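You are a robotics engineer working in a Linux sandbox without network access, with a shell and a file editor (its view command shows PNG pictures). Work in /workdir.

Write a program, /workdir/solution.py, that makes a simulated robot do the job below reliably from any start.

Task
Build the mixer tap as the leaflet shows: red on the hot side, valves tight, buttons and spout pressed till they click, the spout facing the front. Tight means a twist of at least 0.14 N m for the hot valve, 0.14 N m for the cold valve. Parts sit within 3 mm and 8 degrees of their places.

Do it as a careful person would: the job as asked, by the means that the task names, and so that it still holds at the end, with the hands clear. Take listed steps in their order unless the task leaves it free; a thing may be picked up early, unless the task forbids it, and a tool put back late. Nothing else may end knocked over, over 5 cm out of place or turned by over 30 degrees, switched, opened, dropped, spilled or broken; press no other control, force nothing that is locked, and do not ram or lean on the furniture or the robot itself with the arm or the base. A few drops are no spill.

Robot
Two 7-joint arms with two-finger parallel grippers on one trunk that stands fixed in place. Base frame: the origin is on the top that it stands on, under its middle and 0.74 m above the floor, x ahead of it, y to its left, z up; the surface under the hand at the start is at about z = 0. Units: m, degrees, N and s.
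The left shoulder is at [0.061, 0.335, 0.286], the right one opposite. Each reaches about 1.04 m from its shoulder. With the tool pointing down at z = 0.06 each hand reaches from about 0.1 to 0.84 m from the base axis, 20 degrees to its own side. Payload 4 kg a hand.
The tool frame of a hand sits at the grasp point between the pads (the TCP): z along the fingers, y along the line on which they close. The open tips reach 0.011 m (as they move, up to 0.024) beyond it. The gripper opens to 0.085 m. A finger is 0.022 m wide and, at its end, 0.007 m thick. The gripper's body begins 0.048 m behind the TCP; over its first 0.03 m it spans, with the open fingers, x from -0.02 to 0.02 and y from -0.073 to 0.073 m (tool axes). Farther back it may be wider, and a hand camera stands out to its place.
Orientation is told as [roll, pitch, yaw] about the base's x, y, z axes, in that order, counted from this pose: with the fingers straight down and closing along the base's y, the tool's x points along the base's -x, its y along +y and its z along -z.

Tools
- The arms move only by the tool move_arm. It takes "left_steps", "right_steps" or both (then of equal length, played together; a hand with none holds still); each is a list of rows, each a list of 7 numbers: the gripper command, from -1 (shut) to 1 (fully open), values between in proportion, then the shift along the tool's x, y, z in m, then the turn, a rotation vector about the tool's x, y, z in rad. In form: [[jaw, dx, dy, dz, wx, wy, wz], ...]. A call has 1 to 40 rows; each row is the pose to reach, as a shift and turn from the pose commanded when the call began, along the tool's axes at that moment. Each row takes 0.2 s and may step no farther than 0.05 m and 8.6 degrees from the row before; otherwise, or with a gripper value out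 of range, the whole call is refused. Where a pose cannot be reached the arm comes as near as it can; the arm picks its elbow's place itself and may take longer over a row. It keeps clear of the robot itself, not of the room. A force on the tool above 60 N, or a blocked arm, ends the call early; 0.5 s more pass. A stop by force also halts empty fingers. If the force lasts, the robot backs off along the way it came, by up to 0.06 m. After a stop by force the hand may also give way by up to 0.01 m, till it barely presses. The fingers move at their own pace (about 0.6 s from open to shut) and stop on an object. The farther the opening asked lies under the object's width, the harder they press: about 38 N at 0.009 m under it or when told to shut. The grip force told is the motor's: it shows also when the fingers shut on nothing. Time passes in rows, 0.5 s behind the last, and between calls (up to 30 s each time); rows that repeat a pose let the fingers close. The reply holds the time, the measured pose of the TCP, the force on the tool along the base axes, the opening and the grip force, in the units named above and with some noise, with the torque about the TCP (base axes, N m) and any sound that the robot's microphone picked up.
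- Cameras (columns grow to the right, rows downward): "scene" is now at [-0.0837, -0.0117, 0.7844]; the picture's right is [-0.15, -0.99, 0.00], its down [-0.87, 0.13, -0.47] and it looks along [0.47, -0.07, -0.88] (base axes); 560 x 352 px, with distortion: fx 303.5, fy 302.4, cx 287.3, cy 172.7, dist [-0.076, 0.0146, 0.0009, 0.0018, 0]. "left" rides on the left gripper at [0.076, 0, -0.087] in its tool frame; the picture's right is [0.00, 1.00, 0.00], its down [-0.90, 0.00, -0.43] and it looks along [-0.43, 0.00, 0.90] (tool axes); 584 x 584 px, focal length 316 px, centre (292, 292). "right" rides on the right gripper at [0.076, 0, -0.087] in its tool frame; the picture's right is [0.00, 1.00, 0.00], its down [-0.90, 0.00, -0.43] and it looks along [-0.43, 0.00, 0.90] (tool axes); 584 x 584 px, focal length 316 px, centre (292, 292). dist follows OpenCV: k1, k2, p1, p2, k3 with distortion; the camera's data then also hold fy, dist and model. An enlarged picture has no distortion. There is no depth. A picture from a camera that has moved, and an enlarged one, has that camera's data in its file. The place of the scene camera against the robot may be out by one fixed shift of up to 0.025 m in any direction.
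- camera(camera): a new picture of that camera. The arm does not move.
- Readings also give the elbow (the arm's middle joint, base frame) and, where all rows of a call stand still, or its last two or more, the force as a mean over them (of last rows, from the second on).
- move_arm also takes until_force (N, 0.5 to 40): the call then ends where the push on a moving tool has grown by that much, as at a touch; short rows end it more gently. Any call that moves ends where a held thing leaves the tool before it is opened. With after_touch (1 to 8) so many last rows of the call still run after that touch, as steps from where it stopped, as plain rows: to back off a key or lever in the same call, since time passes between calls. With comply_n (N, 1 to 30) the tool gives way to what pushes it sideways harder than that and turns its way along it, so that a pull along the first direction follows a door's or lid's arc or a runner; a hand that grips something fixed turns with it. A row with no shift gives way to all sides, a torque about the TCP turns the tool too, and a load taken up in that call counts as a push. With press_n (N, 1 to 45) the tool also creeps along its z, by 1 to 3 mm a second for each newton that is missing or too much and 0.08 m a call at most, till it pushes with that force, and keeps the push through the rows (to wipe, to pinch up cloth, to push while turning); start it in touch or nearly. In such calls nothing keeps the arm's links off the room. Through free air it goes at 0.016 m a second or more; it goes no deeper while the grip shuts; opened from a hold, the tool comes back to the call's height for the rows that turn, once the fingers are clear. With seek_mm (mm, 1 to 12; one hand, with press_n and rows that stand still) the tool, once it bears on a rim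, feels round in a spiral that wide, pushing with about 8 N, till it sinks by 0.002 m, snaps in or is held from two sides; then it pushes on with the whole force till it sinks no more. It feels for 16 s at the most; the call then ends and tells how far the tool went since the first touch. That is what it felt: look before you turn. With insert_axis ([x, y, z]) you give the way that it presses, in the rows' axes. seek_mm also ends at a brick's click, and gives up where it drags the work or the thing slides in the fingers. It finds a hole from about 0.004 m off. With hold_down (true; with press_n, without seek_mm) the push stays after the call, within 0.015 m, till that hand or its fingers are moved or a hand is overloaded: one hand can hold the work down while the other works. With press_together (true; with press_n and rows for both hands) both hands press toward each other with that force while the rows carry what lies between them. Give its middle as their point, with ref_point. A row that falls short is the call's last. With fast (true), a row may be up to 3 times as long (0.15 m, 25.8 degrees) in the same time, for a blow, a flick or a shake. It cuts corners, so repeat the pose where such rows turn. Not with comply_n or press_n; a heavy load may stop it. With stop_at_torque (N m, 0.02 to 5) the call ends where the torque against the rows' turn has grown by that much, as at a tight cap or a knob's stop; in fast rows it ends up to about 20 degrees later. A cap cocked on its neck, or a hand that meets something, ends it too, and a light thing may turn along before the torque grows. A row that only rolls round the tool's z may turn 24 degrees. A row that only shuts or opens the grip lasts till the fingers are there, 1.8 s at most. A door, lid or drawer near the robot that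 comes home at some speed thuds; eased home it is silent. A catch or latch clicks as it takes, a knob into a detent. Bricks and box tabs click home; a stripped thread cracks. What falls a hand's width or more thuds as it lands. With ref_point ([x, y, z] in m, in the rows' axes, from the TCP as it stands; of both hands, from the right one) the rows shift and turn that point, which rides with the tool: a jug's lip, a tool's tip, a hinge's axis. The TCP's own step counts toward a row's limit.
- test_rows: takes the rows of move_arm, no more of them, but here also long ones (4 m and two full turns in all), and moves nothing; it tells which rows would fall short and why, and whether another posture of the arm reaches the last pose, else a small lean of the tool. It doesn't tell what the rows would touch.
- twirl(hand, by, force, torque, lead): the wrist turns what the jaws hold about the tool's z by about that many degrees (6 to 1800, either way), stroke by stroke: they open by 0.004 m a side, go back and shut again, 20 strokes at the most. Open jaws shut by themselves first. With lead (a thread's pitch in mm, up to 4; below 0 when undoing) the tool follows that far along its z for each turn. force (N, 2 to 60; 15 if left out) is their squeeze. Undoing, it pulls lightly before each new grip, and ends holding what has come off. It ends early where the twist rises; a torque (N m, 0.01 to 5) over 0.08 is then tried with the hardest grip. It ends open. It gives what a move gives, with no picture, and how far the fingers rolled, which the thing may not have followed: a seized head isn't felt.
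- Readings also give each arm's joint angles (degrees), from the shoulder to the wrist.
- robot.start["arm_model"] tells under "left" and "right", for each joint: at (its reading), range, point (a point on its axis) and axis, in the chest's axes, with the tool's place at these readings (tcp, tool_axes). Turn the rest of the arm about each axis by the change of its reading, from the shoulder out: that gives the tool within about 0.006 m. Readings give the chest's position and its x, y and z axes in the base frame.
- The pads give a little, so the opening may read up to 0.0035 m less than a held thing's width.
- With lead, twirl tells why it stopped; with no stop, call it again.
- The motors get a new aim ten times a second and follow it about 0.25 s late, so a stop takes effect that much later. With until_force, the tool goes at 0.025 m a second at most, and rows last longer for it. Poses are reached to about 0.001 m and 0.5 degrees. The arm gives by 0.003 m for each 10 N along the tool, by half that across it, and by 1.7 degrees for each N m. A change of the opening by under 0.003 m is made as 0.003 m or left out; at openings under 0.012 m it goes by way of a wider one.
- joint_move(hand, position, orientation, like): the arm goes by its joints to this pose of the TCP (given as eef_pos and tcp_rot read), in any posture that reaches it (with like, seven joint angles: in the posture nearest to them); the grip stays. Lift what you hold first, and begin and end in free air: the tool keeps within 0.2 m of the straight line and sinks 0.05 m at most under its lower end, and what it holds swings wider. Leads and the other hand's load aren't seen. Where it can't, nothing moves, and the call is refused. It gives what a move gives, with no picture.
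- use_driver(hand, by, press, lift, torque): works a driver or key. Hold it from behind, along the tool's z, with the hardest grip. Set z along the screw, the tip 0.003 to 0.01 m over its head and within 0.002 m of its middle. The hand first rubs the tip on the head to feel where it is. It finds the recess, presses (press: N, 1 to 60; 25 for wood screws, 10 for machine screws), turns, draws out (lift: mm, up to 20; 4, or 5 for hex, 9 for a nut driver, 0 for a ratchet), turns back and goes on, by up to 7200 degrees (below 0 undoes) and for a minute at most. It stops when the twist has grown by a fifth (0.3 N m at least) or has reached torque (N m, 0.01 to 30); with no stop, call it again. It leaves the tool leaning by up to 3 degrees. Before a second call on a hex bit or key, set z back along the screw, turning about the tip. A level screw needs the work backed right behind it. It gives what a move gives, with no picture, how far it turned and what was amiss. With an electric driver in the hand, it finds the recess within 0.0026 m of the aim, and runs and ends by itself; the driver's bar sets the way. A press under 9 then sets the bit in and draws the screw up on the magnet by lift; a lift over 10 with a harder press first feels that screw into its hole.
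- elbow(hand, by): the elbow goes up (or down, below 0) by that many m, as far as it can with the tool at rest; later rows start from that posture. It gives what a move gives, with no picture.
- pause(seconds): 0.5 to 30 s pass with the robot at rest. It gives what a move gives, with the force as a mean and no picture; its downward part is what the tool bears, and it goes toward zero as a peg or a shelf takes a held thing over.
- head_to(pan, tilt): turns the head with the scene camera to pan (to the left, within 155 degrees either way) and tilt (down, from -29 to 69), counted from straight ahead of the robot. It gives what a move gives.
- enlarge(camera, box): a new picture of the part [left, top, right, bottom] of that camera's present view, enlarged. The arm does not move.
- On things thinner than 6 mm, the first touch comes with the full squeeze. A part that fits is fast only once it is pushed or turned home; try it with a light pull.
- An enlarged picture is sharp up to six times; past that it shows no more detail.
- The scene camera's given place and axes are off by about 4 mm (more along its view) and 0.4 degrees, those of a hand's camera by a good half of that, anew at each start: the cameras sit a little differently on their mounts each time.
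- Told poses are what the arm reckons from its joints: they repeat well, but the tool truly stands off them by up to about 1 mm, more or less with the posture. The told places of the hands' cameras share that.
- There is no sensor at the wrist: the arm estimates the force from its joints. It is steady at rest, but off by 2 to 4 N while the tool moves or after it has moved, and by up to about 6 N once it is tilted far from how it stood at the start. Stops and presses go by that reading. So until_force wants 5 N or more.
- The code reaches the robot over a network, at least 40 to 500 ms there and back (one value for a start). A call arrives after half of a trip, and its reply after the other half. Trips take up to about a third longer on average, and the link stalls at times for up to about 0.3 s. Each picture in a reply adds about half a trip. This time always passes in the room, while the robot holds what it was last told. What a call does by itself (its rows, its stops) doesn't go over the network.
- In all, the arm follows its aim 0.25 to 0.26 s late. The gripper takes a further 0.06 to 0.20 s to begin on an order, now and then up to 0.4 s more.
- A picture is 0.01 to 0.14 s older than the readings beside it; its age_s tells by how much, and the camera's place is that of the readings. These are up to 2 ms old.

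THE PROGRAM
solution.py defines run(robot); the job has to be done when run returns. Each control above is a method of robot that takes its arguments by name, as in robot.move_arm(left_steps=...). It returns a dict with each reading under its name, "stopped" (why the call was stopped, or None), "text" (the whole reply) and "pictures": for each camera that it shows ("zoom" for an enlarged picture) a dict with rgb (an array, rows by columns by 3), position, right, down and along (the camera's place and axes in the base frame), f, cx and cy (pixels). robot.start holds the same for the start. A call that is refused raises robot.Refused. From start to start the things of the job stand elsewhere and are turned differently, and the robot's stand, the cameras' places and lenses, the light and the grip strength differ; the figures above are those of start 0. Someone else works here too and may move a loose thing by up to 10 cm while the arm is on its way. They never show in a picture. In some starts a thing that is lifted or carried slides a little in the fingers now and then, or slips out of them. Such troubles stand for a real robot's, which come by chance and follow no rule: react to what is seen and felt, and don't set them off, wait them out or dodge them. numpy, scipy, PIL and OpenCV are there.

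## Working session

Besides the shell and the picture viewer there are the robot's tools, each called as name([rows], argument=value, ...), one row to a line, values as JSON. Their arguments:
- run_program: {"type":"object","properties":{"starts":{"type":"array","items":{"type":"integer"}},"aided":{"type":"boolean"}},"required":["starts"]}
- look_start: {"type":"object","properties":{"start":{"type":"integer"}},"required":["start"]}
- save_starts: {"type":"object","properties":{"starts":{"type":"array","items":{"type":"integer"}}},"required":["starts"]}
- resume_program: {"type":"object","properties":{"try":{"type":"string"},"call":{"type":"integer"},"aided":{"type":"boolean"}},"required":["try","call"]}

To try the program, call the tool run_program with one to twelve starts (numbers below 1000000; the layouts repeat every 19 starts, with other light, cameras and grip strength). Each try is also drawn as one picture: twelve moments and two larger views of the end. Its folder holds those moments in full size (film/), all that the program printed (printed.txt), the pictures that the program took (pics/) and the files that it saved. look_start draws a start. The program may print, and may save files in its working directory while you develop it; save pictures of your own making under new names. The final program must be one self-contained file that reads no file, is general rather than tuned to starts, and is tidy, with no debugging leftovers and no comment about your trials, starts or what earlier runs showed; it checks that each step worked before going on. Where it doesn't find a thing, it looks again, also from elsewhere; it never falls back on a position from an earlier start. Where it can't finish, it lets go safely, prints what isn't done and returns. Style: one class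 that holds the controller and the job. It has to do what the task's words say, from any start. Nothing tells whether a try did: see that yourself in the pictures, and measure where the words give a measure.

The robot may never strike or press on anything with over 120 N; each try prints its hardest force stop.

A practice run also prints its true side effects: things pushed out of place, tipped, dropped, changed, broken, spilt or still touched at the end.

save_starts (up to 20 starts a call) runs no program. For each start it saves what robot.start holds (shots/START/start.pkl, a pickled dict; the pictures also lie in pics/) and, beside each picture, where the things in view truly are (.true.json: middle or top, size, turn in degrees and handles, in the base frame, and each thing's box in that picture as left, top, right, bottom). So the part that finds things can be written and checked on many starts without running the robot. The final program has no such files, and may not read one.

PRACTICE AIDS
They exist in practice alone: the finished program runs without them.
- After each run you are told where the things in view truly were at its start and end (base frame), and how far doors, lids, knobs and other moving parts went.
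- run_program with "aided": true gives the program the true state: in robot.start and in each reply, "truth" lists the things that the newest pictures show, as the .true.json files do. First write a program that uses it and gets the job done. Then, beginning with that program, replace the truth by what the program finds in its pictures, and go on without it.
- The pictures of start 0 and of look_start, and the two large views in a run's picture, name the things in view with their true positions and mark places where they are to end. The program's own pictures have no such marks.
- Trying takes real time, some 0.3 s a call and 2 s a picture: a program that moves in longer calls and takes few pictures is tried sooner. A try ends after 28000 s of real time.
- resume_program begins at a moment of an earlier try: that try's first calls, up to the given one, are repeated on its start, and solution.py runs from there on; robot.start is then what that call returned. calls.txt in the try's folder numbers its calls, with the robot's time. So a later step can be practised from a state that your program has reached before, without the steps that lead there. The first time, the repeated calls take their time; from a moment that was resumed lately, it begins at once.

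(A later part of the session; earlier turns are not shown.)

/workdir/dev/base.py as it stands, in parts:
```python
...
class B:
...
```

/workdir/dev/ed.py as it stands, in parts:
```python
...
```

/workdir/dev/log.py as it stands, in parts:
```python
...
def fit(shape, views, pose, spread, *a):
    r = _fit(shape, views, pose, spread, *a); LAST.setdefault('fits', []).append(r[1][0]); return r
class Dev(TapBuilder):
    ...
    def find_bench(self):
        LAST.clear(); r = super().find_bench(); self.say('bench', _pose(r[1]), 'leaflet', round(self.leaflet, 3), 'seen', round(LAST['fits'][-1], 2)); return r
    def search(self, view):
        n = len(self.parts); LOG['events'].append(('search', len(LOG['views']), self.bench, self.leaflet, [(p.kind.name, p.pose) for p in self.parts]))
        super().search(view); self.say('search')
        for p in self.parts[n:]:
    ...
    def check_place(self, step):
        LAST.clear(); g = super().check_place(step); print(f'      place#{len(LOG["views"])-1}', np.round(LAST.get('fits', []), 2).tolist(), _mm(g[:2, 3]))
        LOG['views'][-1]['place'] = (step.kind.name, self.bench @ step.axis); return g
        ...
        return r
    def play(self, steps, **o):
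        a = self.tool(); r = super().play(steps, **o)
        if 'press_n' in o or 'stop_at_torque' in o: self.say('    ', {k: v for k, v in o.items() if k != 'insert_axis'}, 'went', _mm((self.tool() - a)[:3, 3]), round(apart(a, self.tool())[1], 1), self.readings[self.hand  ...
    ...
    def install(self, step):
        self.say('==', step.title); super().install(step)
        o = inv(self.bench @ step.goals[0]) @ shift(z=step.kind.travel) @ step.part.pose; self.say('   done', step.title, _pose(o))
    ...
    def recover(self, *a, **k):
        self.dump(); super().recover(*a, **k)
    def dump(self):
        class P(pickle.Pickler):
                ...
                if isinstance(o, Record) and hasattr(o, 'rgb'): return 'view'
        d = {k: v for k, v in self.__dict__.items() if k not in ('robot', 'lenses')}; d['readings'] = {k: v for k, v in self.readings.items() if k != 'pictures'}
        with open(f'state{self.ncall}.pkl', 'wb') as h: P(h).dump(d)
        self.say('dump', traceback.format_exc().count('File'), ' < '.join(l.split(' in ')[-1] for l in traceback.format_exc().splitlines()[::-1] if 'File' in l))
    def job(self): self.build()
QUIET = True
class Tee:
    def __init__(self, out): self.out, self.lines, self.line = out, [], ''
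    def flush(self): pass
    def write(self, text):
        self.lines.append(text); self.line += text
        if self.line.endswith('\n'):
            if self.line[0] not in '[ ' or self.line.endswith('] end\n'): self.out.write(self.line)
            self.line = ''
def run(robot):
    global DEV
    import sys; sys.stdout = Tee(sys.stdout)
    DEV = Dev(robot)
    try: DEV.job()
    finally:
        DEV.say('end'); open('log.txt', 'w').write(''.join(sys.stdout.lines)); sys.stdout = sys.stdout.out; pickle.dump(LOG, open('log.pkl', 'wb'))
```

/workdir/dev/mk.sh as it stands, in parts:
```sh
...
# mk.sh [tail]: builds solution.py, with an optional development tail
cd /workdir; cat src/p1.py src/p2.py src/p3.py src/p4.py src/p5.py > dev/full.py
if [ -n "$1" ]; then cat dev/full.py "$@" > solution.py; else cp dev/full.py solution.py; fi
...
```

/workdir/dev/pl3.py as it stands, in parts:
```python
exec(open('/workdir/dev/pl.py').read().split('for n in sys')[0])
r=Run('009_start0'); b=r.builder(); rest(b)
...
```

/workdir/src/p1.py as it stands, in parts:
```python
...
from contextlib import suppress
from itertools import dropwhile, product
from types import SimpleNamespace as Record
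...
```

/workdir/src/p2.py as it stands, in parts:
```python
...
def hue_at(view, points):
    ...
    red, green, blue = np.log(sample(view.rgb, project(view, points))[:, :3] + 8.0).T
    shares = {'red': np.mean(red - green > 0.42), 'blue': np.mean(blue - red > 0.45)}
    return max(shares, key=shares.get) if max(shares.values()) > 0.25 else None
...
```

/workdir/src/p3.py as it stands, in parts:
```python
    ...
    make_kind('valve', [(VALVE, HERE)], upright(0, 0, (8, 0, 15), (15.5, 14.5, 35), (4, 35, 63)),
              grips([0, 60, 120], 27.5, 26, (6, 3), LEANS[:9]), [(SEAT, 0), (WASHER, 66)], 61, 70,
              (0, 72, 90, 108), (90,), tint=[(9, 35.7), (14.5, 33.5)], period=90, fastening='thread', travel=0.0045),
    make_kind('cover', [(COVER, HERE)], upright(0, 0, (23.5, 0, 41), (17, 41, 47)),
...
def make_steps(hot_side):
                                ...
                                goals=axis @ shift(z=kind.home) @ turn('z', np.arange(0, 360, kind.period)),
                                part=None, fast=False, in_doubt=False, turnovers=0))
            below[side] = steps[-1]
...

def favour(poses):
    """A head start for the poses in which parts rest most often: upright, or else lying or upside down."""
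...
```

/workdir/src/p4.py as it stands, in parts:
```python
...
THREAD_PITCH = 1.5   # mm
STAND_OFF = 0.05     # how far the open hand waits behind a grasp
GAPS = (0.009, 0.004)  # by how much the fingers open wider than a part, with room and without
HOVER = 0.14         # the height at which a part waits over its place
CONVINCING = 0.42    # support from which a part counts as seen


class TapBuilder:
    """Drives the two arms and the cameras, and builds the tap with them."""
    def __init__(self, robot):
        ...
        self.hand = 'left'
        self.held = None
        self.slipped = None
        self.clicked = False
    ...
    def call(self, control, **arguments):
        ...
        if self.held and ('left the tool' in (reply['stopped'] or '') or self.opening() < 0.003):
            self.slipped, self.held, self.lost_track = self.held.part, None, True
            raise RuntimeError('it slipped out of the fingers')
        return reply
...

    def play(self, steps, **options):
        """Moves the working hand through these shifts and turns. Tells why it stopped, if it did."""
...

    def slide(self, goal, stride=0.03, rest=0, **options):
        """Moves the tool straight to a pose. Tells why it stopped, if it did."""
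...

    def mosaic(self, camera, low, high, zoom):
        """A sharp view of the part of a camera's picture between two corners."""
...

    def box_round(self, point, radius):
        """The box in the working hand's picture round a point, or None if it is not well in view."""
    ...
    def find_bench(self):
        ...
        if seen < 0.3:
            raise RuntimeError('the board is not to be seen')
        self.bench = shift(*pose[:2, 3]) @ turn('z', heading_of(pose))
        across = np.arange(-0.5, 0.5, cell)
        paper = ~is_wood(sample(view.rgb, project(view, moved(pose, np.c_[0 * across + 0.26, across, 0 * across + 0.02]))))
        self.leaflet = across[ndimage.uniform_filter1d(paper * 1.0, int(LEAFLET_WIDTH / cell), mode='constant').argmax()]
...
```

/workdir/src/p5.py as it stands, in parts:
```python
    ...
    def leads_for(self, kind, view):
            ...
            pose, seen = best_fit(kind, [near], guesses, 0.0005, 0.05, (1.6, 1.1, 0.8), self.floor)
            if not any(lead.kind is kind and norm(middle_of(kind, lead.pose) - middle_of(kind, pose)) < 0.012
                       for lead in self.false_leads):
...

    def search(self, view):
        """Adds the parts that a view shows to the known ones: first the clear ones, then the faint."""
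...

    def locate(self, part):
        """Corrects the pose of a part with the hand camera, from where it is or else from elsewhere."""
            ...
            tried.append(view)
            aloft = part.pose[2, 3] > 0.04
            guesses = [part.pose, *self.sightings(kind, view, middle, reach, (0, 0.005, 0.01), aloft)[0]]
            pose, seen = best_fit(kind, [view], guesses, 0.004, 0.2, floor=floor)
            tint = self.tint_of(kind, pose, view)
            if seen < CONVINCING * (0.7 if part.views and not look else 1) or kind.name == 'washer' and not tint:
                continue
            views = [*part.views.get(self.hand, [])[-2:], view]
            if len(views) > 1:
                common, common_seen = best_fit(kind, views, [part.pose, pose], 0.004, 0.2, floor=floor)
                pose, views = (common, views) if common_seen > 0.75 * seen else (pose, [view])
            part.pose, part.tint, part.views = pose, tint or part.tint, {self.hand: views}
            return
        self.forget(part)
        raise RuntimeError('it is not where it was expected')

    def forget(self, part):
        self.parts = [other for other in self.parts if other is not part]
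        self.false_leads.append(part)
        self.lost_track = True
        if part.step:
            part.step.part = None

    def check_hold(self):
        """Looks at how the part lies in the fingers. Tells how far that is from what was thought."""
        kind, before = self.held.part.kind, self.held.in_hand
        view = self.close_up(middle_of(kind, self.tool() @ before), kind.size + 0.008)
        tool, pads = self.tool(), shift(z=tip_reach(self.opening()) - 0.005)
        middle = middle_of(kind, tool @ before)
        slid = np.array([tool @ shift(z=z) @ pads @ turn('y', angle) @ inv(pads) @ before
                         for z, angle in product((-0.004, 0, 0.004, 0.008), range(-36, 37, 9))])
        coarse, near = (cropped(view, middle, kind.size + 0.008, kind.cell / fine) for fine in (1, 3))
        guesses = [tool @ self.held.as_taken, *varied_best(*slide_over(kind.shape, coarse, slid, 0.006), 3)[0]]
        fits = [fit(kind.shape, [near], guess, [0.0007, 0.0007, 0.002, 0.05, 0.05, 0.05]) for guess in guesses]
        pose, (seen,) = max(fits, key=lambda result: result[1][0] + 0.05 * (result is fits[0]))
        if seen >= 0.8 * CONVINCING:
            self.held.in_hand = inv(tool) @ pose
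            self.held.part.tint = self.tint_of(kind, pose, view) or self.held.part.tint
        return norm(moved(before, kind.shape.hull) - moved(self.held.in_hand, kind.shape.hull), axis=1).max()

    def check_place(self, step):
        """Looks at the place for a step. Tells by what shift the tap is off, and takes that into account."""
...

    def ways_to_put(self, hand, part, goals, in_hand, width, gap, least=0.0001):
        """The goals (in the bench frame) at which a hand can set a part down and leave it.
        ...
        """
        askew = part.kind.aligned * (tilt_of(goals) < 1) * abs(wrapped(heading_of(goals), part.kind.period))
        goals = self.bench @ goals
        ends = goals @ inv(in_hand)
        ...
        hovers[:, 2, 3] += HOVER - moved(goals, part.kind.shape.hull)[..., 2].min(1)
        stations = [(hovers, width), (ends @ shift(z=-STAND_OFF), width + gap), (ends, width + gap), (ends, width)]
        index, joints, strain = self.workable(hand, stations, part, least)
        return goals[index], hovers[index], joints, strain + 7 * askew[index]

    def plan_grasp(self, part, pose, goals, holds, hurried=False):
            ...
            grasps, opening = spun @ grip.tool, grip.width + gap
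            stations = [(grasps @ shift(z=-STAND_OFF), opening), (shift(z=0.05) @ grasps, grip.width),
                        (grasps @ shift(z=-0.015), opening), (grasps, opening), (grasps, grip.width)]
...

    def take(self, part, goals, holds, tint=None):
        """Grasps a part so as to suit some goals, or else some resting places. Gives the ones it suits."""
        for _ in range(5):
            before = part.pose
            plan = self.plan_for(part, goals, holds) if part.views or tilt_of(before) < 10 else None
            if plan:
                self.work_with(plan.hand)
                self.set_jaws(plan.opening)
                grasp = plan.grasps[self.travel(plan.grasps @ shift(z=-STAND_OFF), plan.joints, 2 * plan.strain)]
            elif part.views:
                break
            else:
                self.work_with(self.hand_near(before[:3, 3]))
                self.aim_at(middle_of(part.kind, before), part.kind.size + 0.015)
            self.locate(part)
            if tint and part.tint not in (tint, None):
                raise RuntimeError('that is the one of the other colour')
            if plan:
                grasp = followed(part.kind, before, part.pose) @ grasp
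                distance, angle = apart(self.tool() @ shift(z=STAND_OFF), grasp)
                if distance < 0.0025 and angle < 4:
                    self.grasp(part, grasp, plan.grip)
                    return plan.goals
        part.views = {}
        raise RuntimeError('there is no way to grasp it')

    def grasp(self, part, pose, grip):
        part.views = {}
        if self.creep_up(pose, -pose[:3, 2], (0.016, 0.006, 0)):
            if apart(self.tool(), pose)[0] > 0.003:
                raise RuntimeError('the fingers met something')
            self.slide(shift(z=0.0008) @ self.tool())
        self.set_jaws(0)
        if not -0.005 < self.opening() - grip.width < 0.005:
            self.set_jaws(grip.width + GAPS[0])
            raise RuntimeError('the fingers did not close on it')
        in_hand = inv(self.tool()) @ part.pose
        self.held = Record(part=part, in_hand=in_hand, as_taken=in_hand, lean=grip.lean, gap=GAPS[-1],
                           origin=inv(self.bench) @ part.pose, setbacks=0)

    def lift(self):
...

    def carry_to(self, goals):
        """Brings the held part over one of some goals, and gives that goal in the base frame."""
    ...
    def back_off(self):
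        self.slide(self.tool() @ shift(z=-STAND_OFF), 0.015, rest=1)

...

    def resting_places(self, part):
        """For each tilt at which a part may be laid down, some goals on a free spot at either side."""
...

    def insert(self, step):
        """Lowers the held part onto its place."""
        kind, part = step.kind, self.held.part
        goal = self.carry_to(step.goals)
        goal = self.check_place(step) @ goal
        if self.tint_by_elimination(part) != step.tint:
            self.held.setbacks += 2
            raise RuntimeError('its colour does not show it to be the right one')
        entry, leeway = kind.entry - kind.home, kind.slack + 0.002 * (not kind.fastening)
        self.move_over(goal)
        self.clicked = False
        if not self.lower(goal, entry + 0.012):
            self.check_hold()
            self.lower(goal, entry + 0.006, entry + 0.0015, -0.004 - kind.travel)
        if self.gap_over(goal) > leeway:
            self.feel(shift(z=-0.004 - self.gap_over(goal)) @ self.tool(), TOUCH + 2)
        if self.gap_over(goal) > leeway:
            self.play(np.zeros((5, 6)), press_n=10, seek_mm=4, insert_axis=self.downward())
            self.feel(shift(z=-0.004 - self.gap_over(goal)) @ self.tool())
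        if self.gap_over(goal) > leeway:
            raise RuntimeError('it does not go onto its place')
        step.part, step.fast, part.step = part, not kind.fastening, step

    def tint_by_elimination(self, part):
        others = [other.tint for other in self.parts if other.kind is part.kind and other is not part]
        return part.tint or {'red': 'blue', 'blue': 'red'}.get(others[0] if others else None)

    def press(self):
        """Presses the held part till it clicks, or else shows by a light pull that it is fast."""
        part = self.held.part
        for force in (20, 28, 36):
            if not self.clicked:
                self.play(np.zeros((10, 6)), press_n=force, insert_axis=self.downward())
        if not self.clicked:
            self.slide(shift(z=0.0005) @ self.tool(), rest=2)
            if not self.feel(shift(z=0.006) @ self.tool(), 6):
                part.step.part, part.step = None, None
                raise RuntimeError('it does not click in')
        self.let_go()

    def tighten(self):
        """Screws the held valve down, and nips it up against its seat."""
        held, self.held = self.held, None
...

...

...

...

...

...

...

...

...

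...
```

View /workdir/v/a.png

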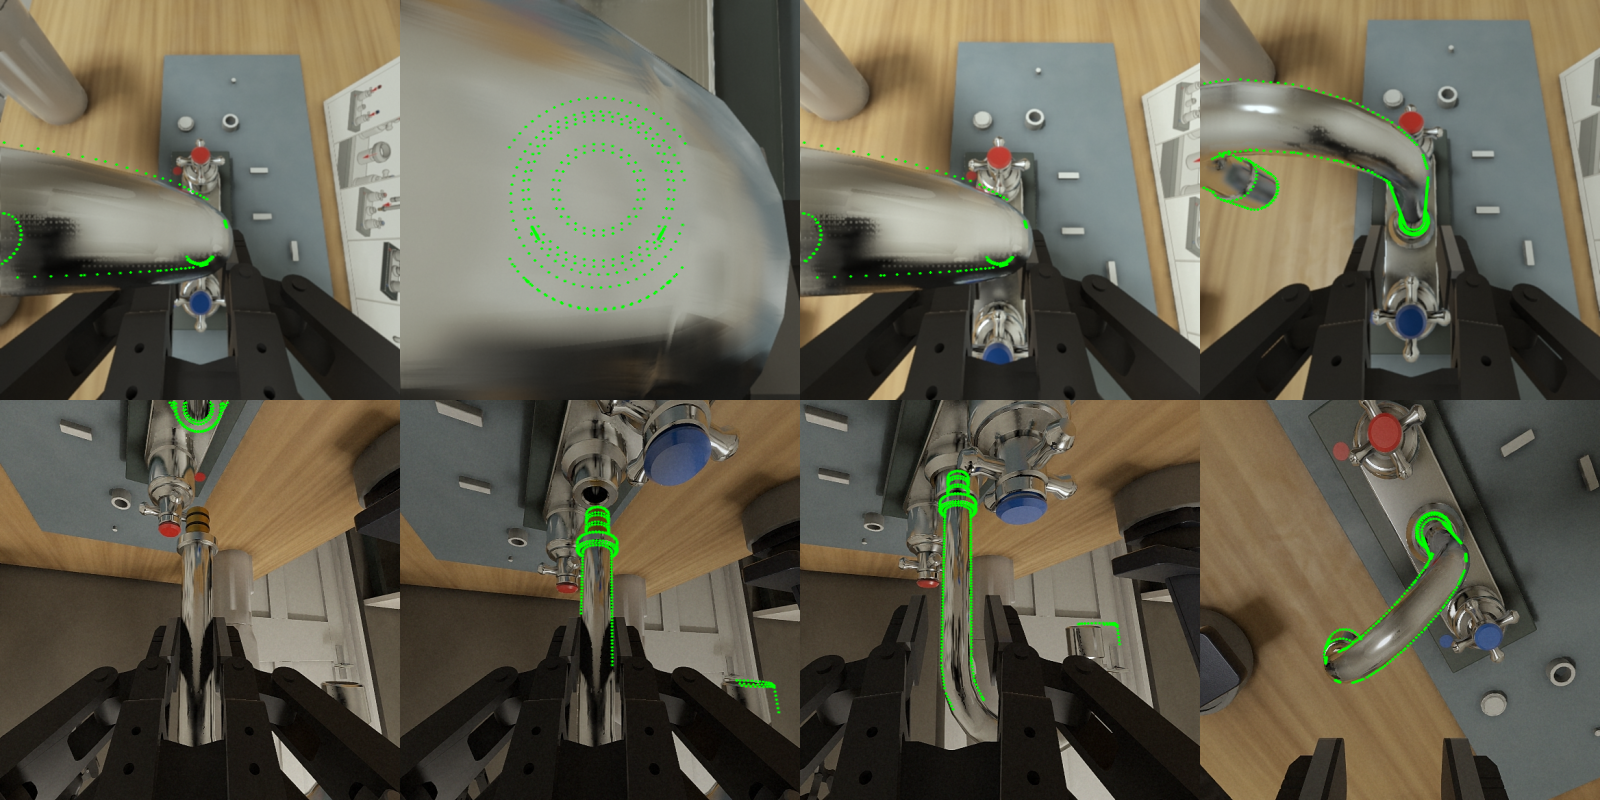

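```bash
cd /workdir && cat > /tmp/e.py <<'E'
exec(open('/workdir/dev/ed.py').read())
f=F('src/p3.py')
f.sub("grips([0, 60, 120], 27.5, 26, (6, 3), LEANS[:9])","grips([0], 27.5, 26, (6, 3), LEANS[:9])").sub("period=90, fastening='thread'","period=60, fastening='thread'")
f.sub("part=None, fast=False, in_doubt=False, turnovers=0))","part=None, fast=False, done=False, tries=0, turnovers=0))")
f.sub('''def favour(poses):''','''def slid_poses(kind, pose, pads):
    """Poses into which a held part may have slid, or swung about the line on which the pads close."""
    step = min(np.degrees(0.005 / kind.size), 9)
    swings = pads @ turn('y', np.arange(-36, 36.1, step)) @ inv(pads) @ pose
    spins = turn('z', np.arange(-60, 61, 12) if kind.period == 360 else [0])
    drops = [shift(*drop * way) for drop, way in product(np.arange(-0.004, 0.03, 2 * kind.cell + 0.003),
                                                         (pads[:3, 2], DOWN[:3, 2]))]
    return (np.array(drops)[:, None, None] @ swings[:, None] @ spins).reshape(-1, 4, 4)


def tint_of(kind, pose, view):
    if kind.tint is None:
        return None
    eye = moved(inv(pose), view.camera[:3, 3])[0]
    return hue_at(view, moved(pose, kind.tint[~self_hidden(kind.shape, kind.tint, eye)]))


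def lacks_tint(kind, pose, view):
    """Whether a view fails to show the red or blue that a part in this pose would."""
    return kind.tint is not None and tilt_of(pose) < 45 and tint_of(kind, pose, view) not in kind.colours


def favour(poses):''')
f.save()
f=F('src/p2.py')
f.sub("shares = {'red': np.mean(red - green > 0.42), 'blue': np.mean(blue - red > 0.45)}","shares = {'red': np.mean(red - green > np.maximum(green - blue, 0.42)), 'blue': np.mean(blue - red > 0.45)}").save()
F('src/p1.py').sub("from itertools import dropwhile, product","from itertools import product").save()

f=F('src/p4.py')
f.sub("STAND_OFF = 0.05     # how far the open hand waits behind a grasp\n","")
f.sub("CONVINCING = 0.42    # support from which a part counts as seen\n","""CONVINCING = 0.42    # support from which a part counts as seen
CLEAR = 0.05         # evidence from which a part counts as found, rather than as a faint lead
TRIES = 14           # how often a step is taken up before the job is left undone
""")
f.sub("        self.held = None\n        self.slipped","        self.stand_off = 0\n        self.held = None\n        self.slipped")
f.sub('''            self.slipped, self.held, self.lost_track = self.held.part, None, True
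''','''            self.held.part.pose = self.tool() @ self.held.in_hand
            self.slipped, self.held, self.lost_track = self.held.part, None, True
''')
f.cut("    def play(self","    def slide(self",'''    def play(self, steps, wider=0, **options):
        """Moves the working hand through these shifts and turns. Tells why it stopped, if it did."""
        jaws = np.clip(2 * (np.full(len(steps), self.jaws[self.hand]) + wider) / FULLY_OPEN - 1, -1, 1)
        self.parked.discard(self.hand)
        return self.call('move_arm', **{self.hand + '_steps': np.c_[jaws, steps].tolist()}, **options)['stopped']

    def set_jaws(self, opening):
        if abs(opening - self.jaws[self.hand]) > 0.001:
            self.jaws[self.hand] = opening
            self.play(np.zeros((1, 6)))

    def close_on(self, width):
        """Shuts the fingers by small steps, as a blow would tilt a part. Tells whether they hold this width."""
        openings = [*np.arange(self.jaws[self.hand] - 0.0031, max(width - 0.011, 0.012), -0.0031), 0]
        self.jaws[self.hand] = 0.0
        self.play(np.zeros((len(openings), 6)), np.array(openings))
        return abs(self.opening() - width) < 0.005

''')
f.cut("    def mosaic(self","    def box_round(self",'''    def scene_view(self, points):
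        """A sharp view from the head of all that lies between these points."""
        corners, size = project(self.overview(), points), np.array(self.lenses['scene']['rgb'].shape[1::-1])
        tile = size // 4
        first = np.clip(corners.min(0), 0, size - tile)
        last = np.clip(corners.max(0) - tile, first, size - tile)
        counts = np.ceil((last - first) / (tile - 12)).astype(int) + 1
        return stitched([self.enlarged('scene', (x, y, x + tile[0], y + tile[1]))
                         for x, y in product(*(np.linspace(*span).astype(int) for span in zip(first, last, counts)))])

''')
f.sub('''            raise RuntimeError('the board is not to be seen')
''','''            raise RuntimeError('the board is not to be seen')
        near = self.scene_view(moved(pose, 1.4 * BODY.hull))
        pose, _ = fit(BENCH, [view, near], pose, [0.002] * 3 + [0.003] * 3, FINE[:3])
''')
f.save()

f=F('src/p5.py')
f.cut("            if not any(lead.kind is kind","    def locate(self",'''            tried = any(lead.kind is kind and norm(middle_of(kind, lead.pose) - middle_of(kind, pose)) < 0.012
                        for lead in self.false_leads)
            if not tried and not lacks_tint(kind, pose, near):
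                yield Record(kind=kind, pose=pose, tint=tint_of(kind, pose, near), step=None, views={},
                             evidence=(seen + 0.15 * clutter - 0.26) * np.sqrt(kind.size))

    def search(self, view, *bars):
        """Adds the parts that a view shows to the known ones, in one round for each bar on the evidence."""
        blank_out(view, self.things()[len(POSTS):])
        for bar in bars:
            leads = [lead for kind in KINDS if self.missing(kind) for lead in self.leads_for(kind, view)]
            for part in sorted(leads, key=lambda lead: -lead.evidence):
                unclaimed = sample(view.rgb, project(view, moved(part.pose, part.kind.shape.hull)))[:, 3].mean()
                if part.evidence > bar and unclaimed > 0.5 and self.missing(part.kind):
                    self.parts.append(part)
                    blank_out(view, solids_of(part))

    def survey(self):
        """Finds all loose parts anew, with the scene camera."""
        self.park(*HANDS)
        corners = [(x, y, 0.02) for x in (-0.25, 0.3) for y in (-SIDE_WALL, SIDE_WALL)]
        view = self.scene_view(moved(self.bench, np.array(corners)))
        self.parts = [part for part in self.parts if part.step]
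        blank_out(view, moved_cylinders(self.bench, BOSS_POSTS))
        self.search(view, CLEAR, 0)
        self.lost_track = False

    def part_for(self, step):
        """The loose part that a step needs. Where the scene camera misses it or misleads, the hands look for it."""
        def candidates():
            return [part for part in self.parts
                    if part.kind is step.kind and not part.step and part.tint in (step.tint, None)]

        if self.lost_track or not candidates():
            self.survey()
            if step.tries % 3 == 0:
                self.parts = [part for part in self.parts
                              if part.kind is not step.kind or part.step or part.evidence > CLEAR]
        for x, y in product((0.05, -0.15, 0.22), (0.12, -0.12, 0.4, -0.4)):
            if not candidates():
                point = moved(self.bench, np.array([x, y, 0.02]))[0]
                self.work_with(self.hand_near(point))
                with suppress(RuntimeError):
                    self.aim_at(point, 0.12)
                    self.search(self.close_up(point, 0.17), CLEAR)
        if not candidates():
            self.false_leads.clear()
            raise RuntimeError('it is nowhere to be seen')
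        place = (self.bench @ step.goals[0])[:3, 3]
        return min(candidates(), key=lambda part: norm(part.pose[:3, 3] - place) + (part.tint != step.tint))

''')
f.cut("            aloft = part.pose[2, 3] > 0.04","    def ways_to_put(self",'''            aloft = part.pose[2, 3] > 0.04
            guesses = [part.pose, *self.sightings(kind, view, middle, reach, (0, 0.005, 0.01), aloft)[0]]
            if part.step:
                seated = self.bench @ part.step.goals[0] @ turn('z', np.arange(0, kind.period, 5))
                seated, scores = slide_over(kind.shape, cropped(view, middle, radius, kind.cell), seated, 0.003)
                guesses.append(seated[scores.argmax()])
            pose, seen = best_fit(kind, [view], guesses, 0.004, 0.2, floor=floor)
            if seen < CONVINCING * (0.7 if part.views and not look else 1) or lacks_tint(kind, pose, view):
                continue
            views = [*part.views.get(self.hand, [])[-2:], view]
            if len(views) > 1:
                common, common_seen = best_fit(kind, views, [part.pose, pose], 0.004, 0.2, floor=floor)
                pose, views = (common, views) if common_seen > 0.75 * seen else (pose, [view])
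            part.pose, part.tint, part.views[self.hand] = pose, tint_of(kind, pose, view) or part.tint, views
            return
        self.forget(part)
        raise RuntimeError('it is not where it was expected')

    def unseat(self, part):
        """Takes a part to be loose again, unless it has clicked in."""
        step = part.step
        if step and not (step.fast and part.kind.fastening == 'snap'):
            step.part = part.step = None

    def forget(self, part):
        self.unseat(part)
        if not part.step:
            self.parts = [other for other in self.parts if other is not part]
            self.false_leads.append(part)
            self.lost_track = True

    def check_hold(self):
        """Looks at how the part lies in the fingers. Tells how far that is from what was thought.

        The spout is too large for the hand's picture, so the scene camera looks at it as well.
        """
        held, tool = self.held, self.tool()
        kind, before = held.part.kind, tool @ held.in_hand
        middle, radius = middle_of(kind, before), kind.size + 0.015
        views = [self.close_up(middle, radius)]
        if kind.name == 'spout':
            views.append(self.scene_view(middle + radius * CIRCLE))
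        slid = slid_poses(kind, before, tool @ shift(z=tip_reach(self.opening()) - 0.005))
        slid, _ = varied_best(*slide_over(kind.shape, cropped(views[-1], middle, radius, kind.cell), slid, 0.006), 4)
        views = [cropped(view, middle, radius, kind.cell / 3) for view in views]
        fits = [fit(kind.shape, views, tool @ held.as_taken, [0.0007, 0.0007, 0.002, 0.05, 0.05, 0.05])]
        fits += [fit(kind.shape, views, guess, [0.002, 0.002, 0.003, 0.07, 0.07, 0.1]) for guess in slid]
        pose, supports = max(fits, key=lambda result: np.mean(result[1]) + 0.07 * (result is fits[0]))
        held.in_sight = max(supports) > 0.8 * CONVINCING
        if held.in_sight:
            held.in_hand = inv(tool) @ pose
            held.part.tint = tint_of(kind, pose, views[0]) or held.part.tint
            if pose is not fits[0][0]:
                held.as_taken = held.in_hand
        return norm(moved(before, kind.shape.hull) - moved(tool @ held.in_hand, kind.shape.hull), axis=1).max()

    def check_place(self, step):
        """Looks at the place for a step. Tells by what shift the tap is off, and takes that into account."""
        place = self.bench @ step.axis
        middle = moved(place, step.kind.place.middle)[0]
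        if self.box_round(middle, 0.04) is None:
            return HERE
        view = cropped(self.close_up(middle, 0.04), middle, 0.04, 0.00025)
        if step.kind.name == 'valve' and lacks_tint(step.below.kind, step.below.part.pose, view):
            self.put_back()
            step.below.done = False
            raise RuntimeError('the washer does not show on its seat')
        pose, (seen,) = fit(step.kind.place, [view], place, [0.002, 0.002, 0.0002, 1e-6, 1e-6, 1e-6])
        offset = shift(*(pose - place)[:2, 3]) if seen >= CONVINCING else HERE
        self.bench = self.bench_for[self.hand] = offset @ self.bench
        return offset

    # ---- taking and setting down

''')
f.sub("        askew = part.kind.aligned * (tilt_of(goals) < 1) * abs(wrapped(heading_of(goals), part.kind.period))\n","")
f.sub("""        stations = [(hovers, width), (ends @ shift(z=-STAND_OFF), width + gap), (ends, width + gap), (ends, width)]
""","""        stations = [(hovers, width), (ends @ shift(z=-part.kind.stand_off), width + gap), (ends, width + gap),
                    (ends, width)]
""").sub("strain + 7 * askew[index]","strain")
f.sub("stations = [(grasps @ shift(z=-STAND_OFF), opening)","stations = [(grasps @ shift(z=-part.kind.stand_off), opening)")
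f.cut("    def take(self","    def carry_to(self",'''    def take(self, part, goals, holds, tint=None):
        """Grasps a part so as to suit some goals, or else some resting places. Gives the ones it suits.

        One that does not stand upright is first seen from two sides by the hand that takes it.
        """
        kind = part.kind
        for _ in range(7):
            before = part.pose
            plan = self.plan_for(part, goals, holds) if part.views or tilt_of(before) < 10 else None
            if part.views and not plan:
                break
            self.work_with(plan.hand if plan else self.hand_near(before[:3, 3]))
            ready = plan and (tilt_of(before) < 10 or self.hand in part.views)
            if ready:
                self.set_jaws(plan.opening)
                grasp = plan.grasps[self.travel(plan.grasps @ shift(z=-kind.stand_off), plan.joints, 2 * plan.strain)]
            else:
                self.aim_at(middle_of(kind, before), kind.size + 0.015)
            self.locate(part)
            if tint and part.tint not in (tint, None):
                raise RuntimeError('that is the one of the other colour')
            if ready:
                grasp = followed(kind, before, part.pose) @ grasp
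                distance, angle = apart(self.tool() @ shift(z=kind.stand_off), grasp)
                if distance < 0.0025 and angle < 4:
                    self.grasp(part, grasp, plan.grip)
                    return plan.goals
        part.views = {}
        raise RuntimeError('there is no way to grasp it')

    def grasp(self, part, pose, grip):
        part.views, self.stand_off = {}, part.kind.stand_off
        if self.creep_up(pose, -pose[:3, 2], (0.016, 0.006, 0)):
            if apart(self.tool(), pose)[0] > 0.003:
                self.lost_track = True
                raise RuntimeError('the fingers met something')
            self.slide(shift(z=0.0008) @ self.tool())
        if not self.close_on(grip.width):
            self.set_jaws(grip.width + GAPS[0])
            raise RuntimeError('the fingers did not close on it')
        in_hand = inv(self.tool()) @ part.pose
        self.held = Record(part=part, in_hand=in_hand, as_taken=in_hand, in_sight=False, gap=GAPS[-1],
                           origin=inv(self.bench) @ part.pose, setbacks=0)

    def lift(self):
        start, part = self.tool(), self.held.part
        rise = self.headroom(part, start @ self.held.in_hand)
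        if self.feel(shift(z=0.015) @ start, 12):
            self.let_go()
            self.forget(part)
            raise RuntimeError('it does not come up freely')
        self.slide(shift(z=rise) @ start, 0.02, rest=2)
        self.check_hold()

''')
f.sub("self.slide(self.tool() @ shift(z=-STAND_OFF), 0.015, rest=1)","""distance, self.stand_off = self.stand_off, 0
        self.slide(self.tool() @ shift(z=-distance), 0.015, rest=1)""")
f.sub('''    def resting_places(self, part):''','''    def put_back(self):
        """Sets the held part down where it was, or else on some free spot."""
        for goals in (self.held.origin[None], *self.resting_places(self.held.part)):
            with suppress(RuntimeError):
                if self.held:
                    self.set_down(goals)
        if self.held:
            raise RuntimeError('it cannot be put down')

    def resting_places(self, part):''')
f.cut("    def insert(self","    def tint_by_elimination",'''    def insert(self, step):
        """Lowers the held part onto its place. Where it stands on a rim, it is lifted and tried a little aside."""
        kind, part = step.kind, self.held.part
        goal = self.carry_to(step.goals)
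        goal = self.check_place(step) @ goal
        if self.tint_by_elimination(part) != step.tint:
            self.put_back()
            raise RuntimeError('its colour does not show it to be the right one')
        entry, aside = kind.entry - kind.home, unit(self.tool()[:3, 1] * [1, 1, 0])
        ahead = np.cross(aside, [0, 0, 1])
        self.clicked = False
        self.move_over(goal)
        for hop, way in enumerate((0 * ahead, ahead, -ahead, aside, -aside, 2 * ahead, -2 * ahead)):
            aim, leeway = shift(*1.3 * kind.play * way) @ goal, kind.slack + 0.0005 + 0.0002 * hop
            if hop and self.feel(shift(z=0.005 + max(entry - self.gap_over(goal), 0)) @ self.tool(), 15):
                break
            if not self.lower(aim, entry + 0.012):
                self.check_hold()
                if not self.held.in_sight:
                    raise RuntimeError('it is not to be seen well in the fingers')
                self.lower(aim, entry + 0.006, entry + 0.0015, -0.004 - kind.travel)
            if self.gap_over(goal) > leeway:
                self.feel(shift(z=-0.004 - self.gap_over(goal)) @ self.tool(), TOUCH + 2)
            if self.clicked or self.gap_over(goal) < leeway:
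                step.part, step.fast, part.step = part, not kind.fastening, step
                return
        raise RuntimeError('it does not go onto its place')

''')
f.cut("    def press(self","    def swivel(self",'''    def press(self):
        """Presses the held part till it clicks, or else shows by a light pull that it is fast."""
        for force in (20, 28, 36):
            if not self.clicked:
                self.play(np.zeros((10, 6)), press_n=force, insert_axis=self.downward())
        if not self.clicked:
            self.slide(shift(z=0.0005) @ self.tool(), rest=2)
            if not self.feel(shift(z=0.006) @ self.tool()):
                self.unseat(self.held.part)
                raise RuntimeError('it does not click in')

    def tighten(self):
        """Screws the held valve down, till it has withstood two nips in a row."""
        held, self.held = self.held, None
        part, nips = held.part, 0
        part.pose, width = self.tool() @ held.in_hand, part.kind.grips[0].width
        for _ in range(7):
            self.jaws[self.hand] = width + 0.012
            if nips or self.call('twirl', hand=self.hand, by=1500, force=15, torque=0.2, lead=THREAD_PITCH)['stopped']:
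                nips = nips + 1 if self.nip(width, 0 if nips else 60) else 0
            if nips == 2:
                part.pose = shift(z=-part.kind.travel) @ part.pose
                self.back_off()
                return
        raise RuntimeError('it does not come tight')

    def nip(self, width, back):
        """Turns the open hand back, then the valve onward with the hardest grip. Tells whether it withstood that."""
        roll = np.radians(np.eye(6)[5])
        self.play(np.outer([0, -1 / 3, -2 / 3, -1, -1], back * roll))
        gripped = self.close_on(width)
        stopped = self.play(np.outer(np.arange(1.5, 61, 1.5), roll), stop_at_torque=TIGHT)
        self.set_jaws(width + 0.012)
        return gripped and bool(stopped)

''')
f.cut("    def sits(self","    def fetch(self",'''    def sits(self, step):
        """Whether a step's part was last seen on its place."""
        kind, offset = step.kind, inv(self.bench @ step.goals[0]) @ step.part.pose
        aside = norm(middle_of(kind, turn('z', -heading_of(offset)) @ offset)[:2] - kind.shape.middle[:2])
        return (aside < max(0.0025, 0.05 * kind.size) and tilt_of(offset) < 4.5
                and -kind.slack < offset[2, 3] + kind.travel < kind.slack + kind.travel * (not step.fast)
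                and (kind.period < 360 or abs(heading_of(offset)) < 7) and step.part.tint in (step.tint, None))

    def inspect(self, step, afresh=False):
        """Sees that a part sits on its place, in doubt from more sides."""
        part = step.part
        if afresh:
            self.work_with(self.hand_near(part.pose[:3, 3]))
            part.views = {}
        for look in range(3):
            if look or afresh:
                self.aim_at(middle_of(step.kind, part.pose), step.kind.size + 0.012, part.views.get(self.hand, ()))
            self.locate(part)
            if self.sits(step):
                return
        self.unseat(part)
        raise RuntimeError('it does not sit on its place')

    def look_after_slip(self, step):
        """Takes a part that slipped just over its place to have fallen onto it, till a look shows otherwise."""
        part, self.slipped = self.slipped, None
        place = self.bench @ step.goals[0]
        if part.kind is step.kind and not part.step and norm((part.pose - place)[:2, 3]) < 0.02:
            step.part, step.fast, part.step, part.pose = part, not step.kind.fastening, step, place

''')
f.cut("    def fasten(self","def run(robot)",'''    def holds_squarely(self):
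        """Whether the hand is on the valve's axis, with the pads on its flats."""
        tool = inv(self.held.in_hand)
        return tilt_of(tool) > 177 and norm(tool[:2, 3]) < 0.0015 and tool[2, 3] < 0.05

    def fasten(self, step):
        threaded = step.kind.fastening == 'thread'
        if self.held and threaded and not self.holds_squarely():
            self.let_go()
            self.inspect(step)
        if not self.held:
            self.take(step.part, step.goals, [grip for grip in step.kind.grips if not (threaded and grip.lean)])
        self.tighten() if threaded else self.press()
        step.fast = True

    def install(self, step):
        """Does what is left to do of one step."""
        if self.slipped:
            self.look_after_slip(step)
        if not step.part:
            self.fetch(step)
            self.insert(step)
        elif not self.held:
            self.inspect(step, afresh=True)
        if not step.fast:
            self.fasten(step)
        if self.held:
            self.let_go()
        for _ in range(4):
            self.inspect(step)
            askew = wrapped(heading_of(inv(self.bench) @ step.part.pose), step.kind.period)
            if step.kind.name != 'handle' or abs(askew) < 4:
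                return
            self.swivel(step, -askew)
        raise RuntimeError('it does not stay turned the right way')

    # ---- the whole job

    def recover(self):
        """After a setback, brings the working hand clear. A part that keeps failing is put back."""
        if self.held and self.held.part.step:
            self.let_go()
        elif self.held:
            self.held.setbacks += 1
            if self.feel(shift(z=max(HOVER - (self.tool() @ self.held.in_hand)[2, 3], 0.001)) @ self.tool(), 15):
                self.let_go()
            elif self.held.setbacks > 1:
                self.put_back()
        elif self.stand_off:
            self.set_jaws(max(self.jaws[self.hand], min(self.opening() + GAPS[-1], FULLY_OPEN)))
            self.back_off()

    def attempt(self, title, action, *arguments):
        """Tries an action once. Tells whether it succeeded."""
        try:
            action(*arguments)
            return True
        except (RuntimeError, self.robot.Refused) as setback:
            print(f'{title}: {setback}')
            with suppress(RuntimeError, self.robot.Refused):
                self.recover()
            return False

    def persist(self, title, action, *arguments):
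        return any(self.attempt(title, action, *arguments) for _ in range(4))

    def work_through(self, steps):
        """Takes up the first step that is not done, till all are or one keeps failing. Tells whether all are."""
        while not all(step.done for step in steps):
            step = next(step for step in steps if not step.done)
            step.tries += 1
            if step.tries > TRIES:
                return False
            step.done = self.attempt(step.title, self.install, step)
        return True

    def clear_hands(self):
        if self.held:
            self.put_back()
        self.park(*HANDS)

    def build(self):
        if not self.persist('finding the bench', self.get_bearings):
            print('Not done: nothing is fitted, as the bench was not found.')
            return
        steps = make_steps(self.hot_side)
        if self.work_through(steps):
            for step in steps:
                step.done = step.kind.name != 'handle'
            self.work_through(steps)
        self.persist('clearing the hands', self.clear_hands)
        undone = [step.title for step in steps if not step.done]
        print(f'Not done: {", ".join(undone)}.' if undone else 'The tap is built.')


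''')
f.save()
E
python3 /tmp/e.py && grep -n "STAND_OFF\|self.tint_of\|mosaic\|held.lean\|in_doubt" src/*.py; dev/mk.sh && python3 -m pyflakes solution.py 2>&1 | head
```

```text
python3.13: No module named pyflakes
```

```bash
cd /workdir && cat dev/t3.py | head -40; cat dev/s4.sh dev/s4.py; head -12 runs/013_start8/calls.txt
```

```text
_tighten = Dev.tighten
def _t(self):
    _tighten(self)
    if getattr(self, 'tested', 0): return
    self.tested = 1
    self.slide(self.tool() @ shift(z=STAND_OFF), 0.01, rest=1)
    def yaw():
        r = self.robot.camera(camera=self.hand); return [(t['yaw'], t['centre'][2]) for t in r['truth'] if 'valve' == t['name'].split()[-1] and t['centre'][2] > 0.07]
    def step(a):
        self.jaws[self.hand] = self.jaws[self.hand]
        TapBuilder.play(self, np.outer(np.radians([a] * 3), np.eye(6)[5]) if abs(a) < 20 else np.outer(np.radians([a / 2, a, a]), np.eye(6)[5]))
        return round(heading_of(self.tool() @ DOWN), 1), self.readings[self.hand + '_moment'][2]
    print('  TQ free', [step(a) for a in (3, 3, -3, -3, -3, 3, 3)], yaw())
    self.set_jaws(0)
    print('  TQ loosen', [step(-3) for a in range(6)], yaw(), step(-20), yaw())
    print('  TQ tighten', [(step(3), yaw()) for a in range(17)])
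    self.set_jaws(0.04); print('  TQ end', yaw()); self.back_off()
Dev.tighten = _t
export OPENBLAS_NUM_THREADS=1; cd /workdir; (python3 dev/s4.py 009_start0 009_start1 009_start10 009_start16 010_start2 010_start3 & python3 dev/s4.py 010_start4 010_start7 010_start13 010_start14 010_start15 010_start17; wait)
exec(open('/workdir/dev/o.py').read())
for n in sys.argv[1:]:
    r=Run(n); v=r.mosaic(); T=true_things(r.start); b=r.builder(); t0=time.process_time(); blank_out(v,moved_cylinders(b.bench,BOSS_POSTS)); b.search(v); o=[]
    for t in T:
        nm=t['name'].split()[-1]
        if nm not in KIND: continue
        c=[p for p in b.parts if p.kind.name==nm]
        p=min(c,key=lambda p:norm(middle_of(p.kind,p.pose)-t['centre'])) if c else None
        e=1000*norm(middle_of(p.kind,p.pose)-t['centre']) if p else 999
        want={'hot':'red','cold':'blue','fibre':'red'}.get(t['name'].split()[0])
        if e>(12 if nm!='spout' else 15) or abs(tilt_of(p.pose)-t['tilt'])>14 or p.tint!=want: o.append(f"{t['name']} e{e:.0f} t{tilt_of(p.pose) if p else 0:.0f}/{t['tilt']} {p and p.tint}")
    print(n,f'{time.process_time()-t0:.0f}s',o)
1 3.6 s joint_move
2 7.1 s joint_move
3 8.4 s head_to
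4 9.7 s pause
5 10.1 s enlarge
6 14.3 s joint_move
7 15.7 s pause
8 15.9 s enlarge
9 19.5 s joint_move
10 20.8 s pause
11 21.1 s enlarge
12 27.4 s joint_move
```

```bash
cd /workdir && cat > /tmp/e.py <<'E'
exec(open('/workdir/dev/ed.py').read())
f=F('src/p3.py')
f.sub('''    return hue_at(view, moved(pose, kind.tint[~self_hidden(kind.shape, kind.tint, eye)]))
''','''    hue = hue_at(view, moved(pose, kind.tint[~self_hidden(kind.shape, kind.tint, eye)]))
    return hue if hue in kind.colours else None
''').sub("and tint_of(kind, pose, view) not in kind.colours","and not tint_of(kind, pose, view)").save()
f=F('src/p5.py')
f.sub("        self.clicked = False\n        self.move_over(goal)","        self.move_over(goal)")
f.sub("        in_hand = inv(self.tool()) @ part.pose\n","        self.clicked &= bool(part.step)\n        in_hand = inv(self.tool()) @ part.pose\n")
f.sub("return gripped and bool(stopped)","return gripped and 'torque' in (stopped or '')")
f.save()
f=F('dev/log.py')
f.sub("def search(self, view):","def search(self, view, *bars):").sub("super().search(view);","super().search(view, *bars);")
f.sub("""    def check_hold(self):
        LAST.clear(); b = self.held.in_hand; r = super().check_hold(); k = self.held.part.kind
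        d = inv(b) @ self.held.in_hand; LOG['views'][-1]['found'] = (k.name, self.tool() @ self.held.in_hand, max(LAST['fits']))
""","""    def check_hold(self):
        LAST.clear(); b = self.held.in_hand; n = len(LOG['views']); LOG['events'].append(('hold', n, self.held.part.kind.name, b, self.held.as_taken)); r = super().check_hold(); k = self.held.part.kind
        d = inv(b) @ self.held.in_hand
        for m in LOG['views'][n:]: m['found'] = (k.name, self.tool() @ self.held.in_hand, 0)
""")
f.sub("""LAST.setdefault('fits', []).append(r[1][0])""","""LAST.setdefault('fits', []).append(r[1][0] if len(r[1]) == 1 else r[1])""")
f.sub("""'seen', round(LAST['fits'][-1], 2))""","""'seen', np.round(LAST['fits'][-1], 2).tolist())""")
f.sub("""        LAST.clear(); g = super().check_place(step); print""","""        LAST.clear(); g = super().check_place(step); print""")
f.sub("def play(self, steps, **o):\n        a = self.tool(); r = super().play(steps, **o)","def play(self, steps, *w, **o):\n        a = self.tool(); r = super().play(steps, *w, **o)")
f.sub("self.say('==', step.title); super()","self.say('==', step.title); self.dump('step'); super()")
f.sub("        self.dump(); super().recover","        self.dump('state'); super().recover")
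f.sub("def dump(self):","def work_through(self, steps):\n        self.steps = steps; return super().work_through(steps)\n    def dump(self, name):")
f.sub("open(f'state{self.ncall}.pkl', 'wb')","open(f'{name}{self.ncall}.pkl', 'wb')").sub("        self.say('dump',","        if name == 'state': self.say('dump',")
f.sub("    def job(self): self.build()","""    def job(self):
        if not RESUME: return self.build()
        KIND = {k.name: k for k in KINDS}
        class U(pickle.Unpickler):
            def persistent_load(s, p): return KIND.get(p)
        d = U(open('/workdir/runs/%s/step%d.pkl' % RESUME, 'rb')).load(); d['readings'].update(self.readings); self.__dict__.update(d)
        self.lenses = pickle.load(open('/workdir/runs/%s/lenses.pkl' % RESUME[0], 'rb'))
        for p in self.parts: p.views = {}
        self.resumed()
    def resumed(self):
        global make_steps
        self.get_bearings = lambda: None; steps = self.steps; make_steps = lambda side: steps; self.build()
RESUME = None""")
f.sub("    DEV = Dev(robot)\n","    if RESUME: robot.start.setdefault('pictures', {})\n    DEV = Dev(robot)\n")
f.sub("        DEV.say('end');","        pickle.dump(DEV.lenses, open('lenses.pkl', 'wb')); DEV.say('end');")
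f.sub("if k not in ('robot', 'lenses')","if k not in ('robot', 'lenses', 'get_bearings')")
f.save()
F('dev/s4.py').sub("b.search(v);","b.search(v,CLEAR,0);").save()
F('dev/pl.py').sub("b.search(v);","b.search(v,CLEAR,0);").save()
E
python3 /tmp/e.py; time bash dev/s4.sh
```

```text
010_start4 13s []
010_start7 10s []
010_start13 14s []
010_start14 13s []
010_start15 17s []
010_start17 10s []
009_start0 18s ['cross handle e608 t0/45 None']
009_start1 11s ['valve cover e14 t85/90 None', 'valve cover e15 t0/0 None']
009_start10 15s ['cross handle e8 t147/36 None']
009_start16 10s []
010_start2 16s ['cross handle e13 t13/13 None', 'cross handle e31 t149/37 None']
010_start3 10s []
real	1m23.716s
user	2m41.893s
sys	0m1.265s
```

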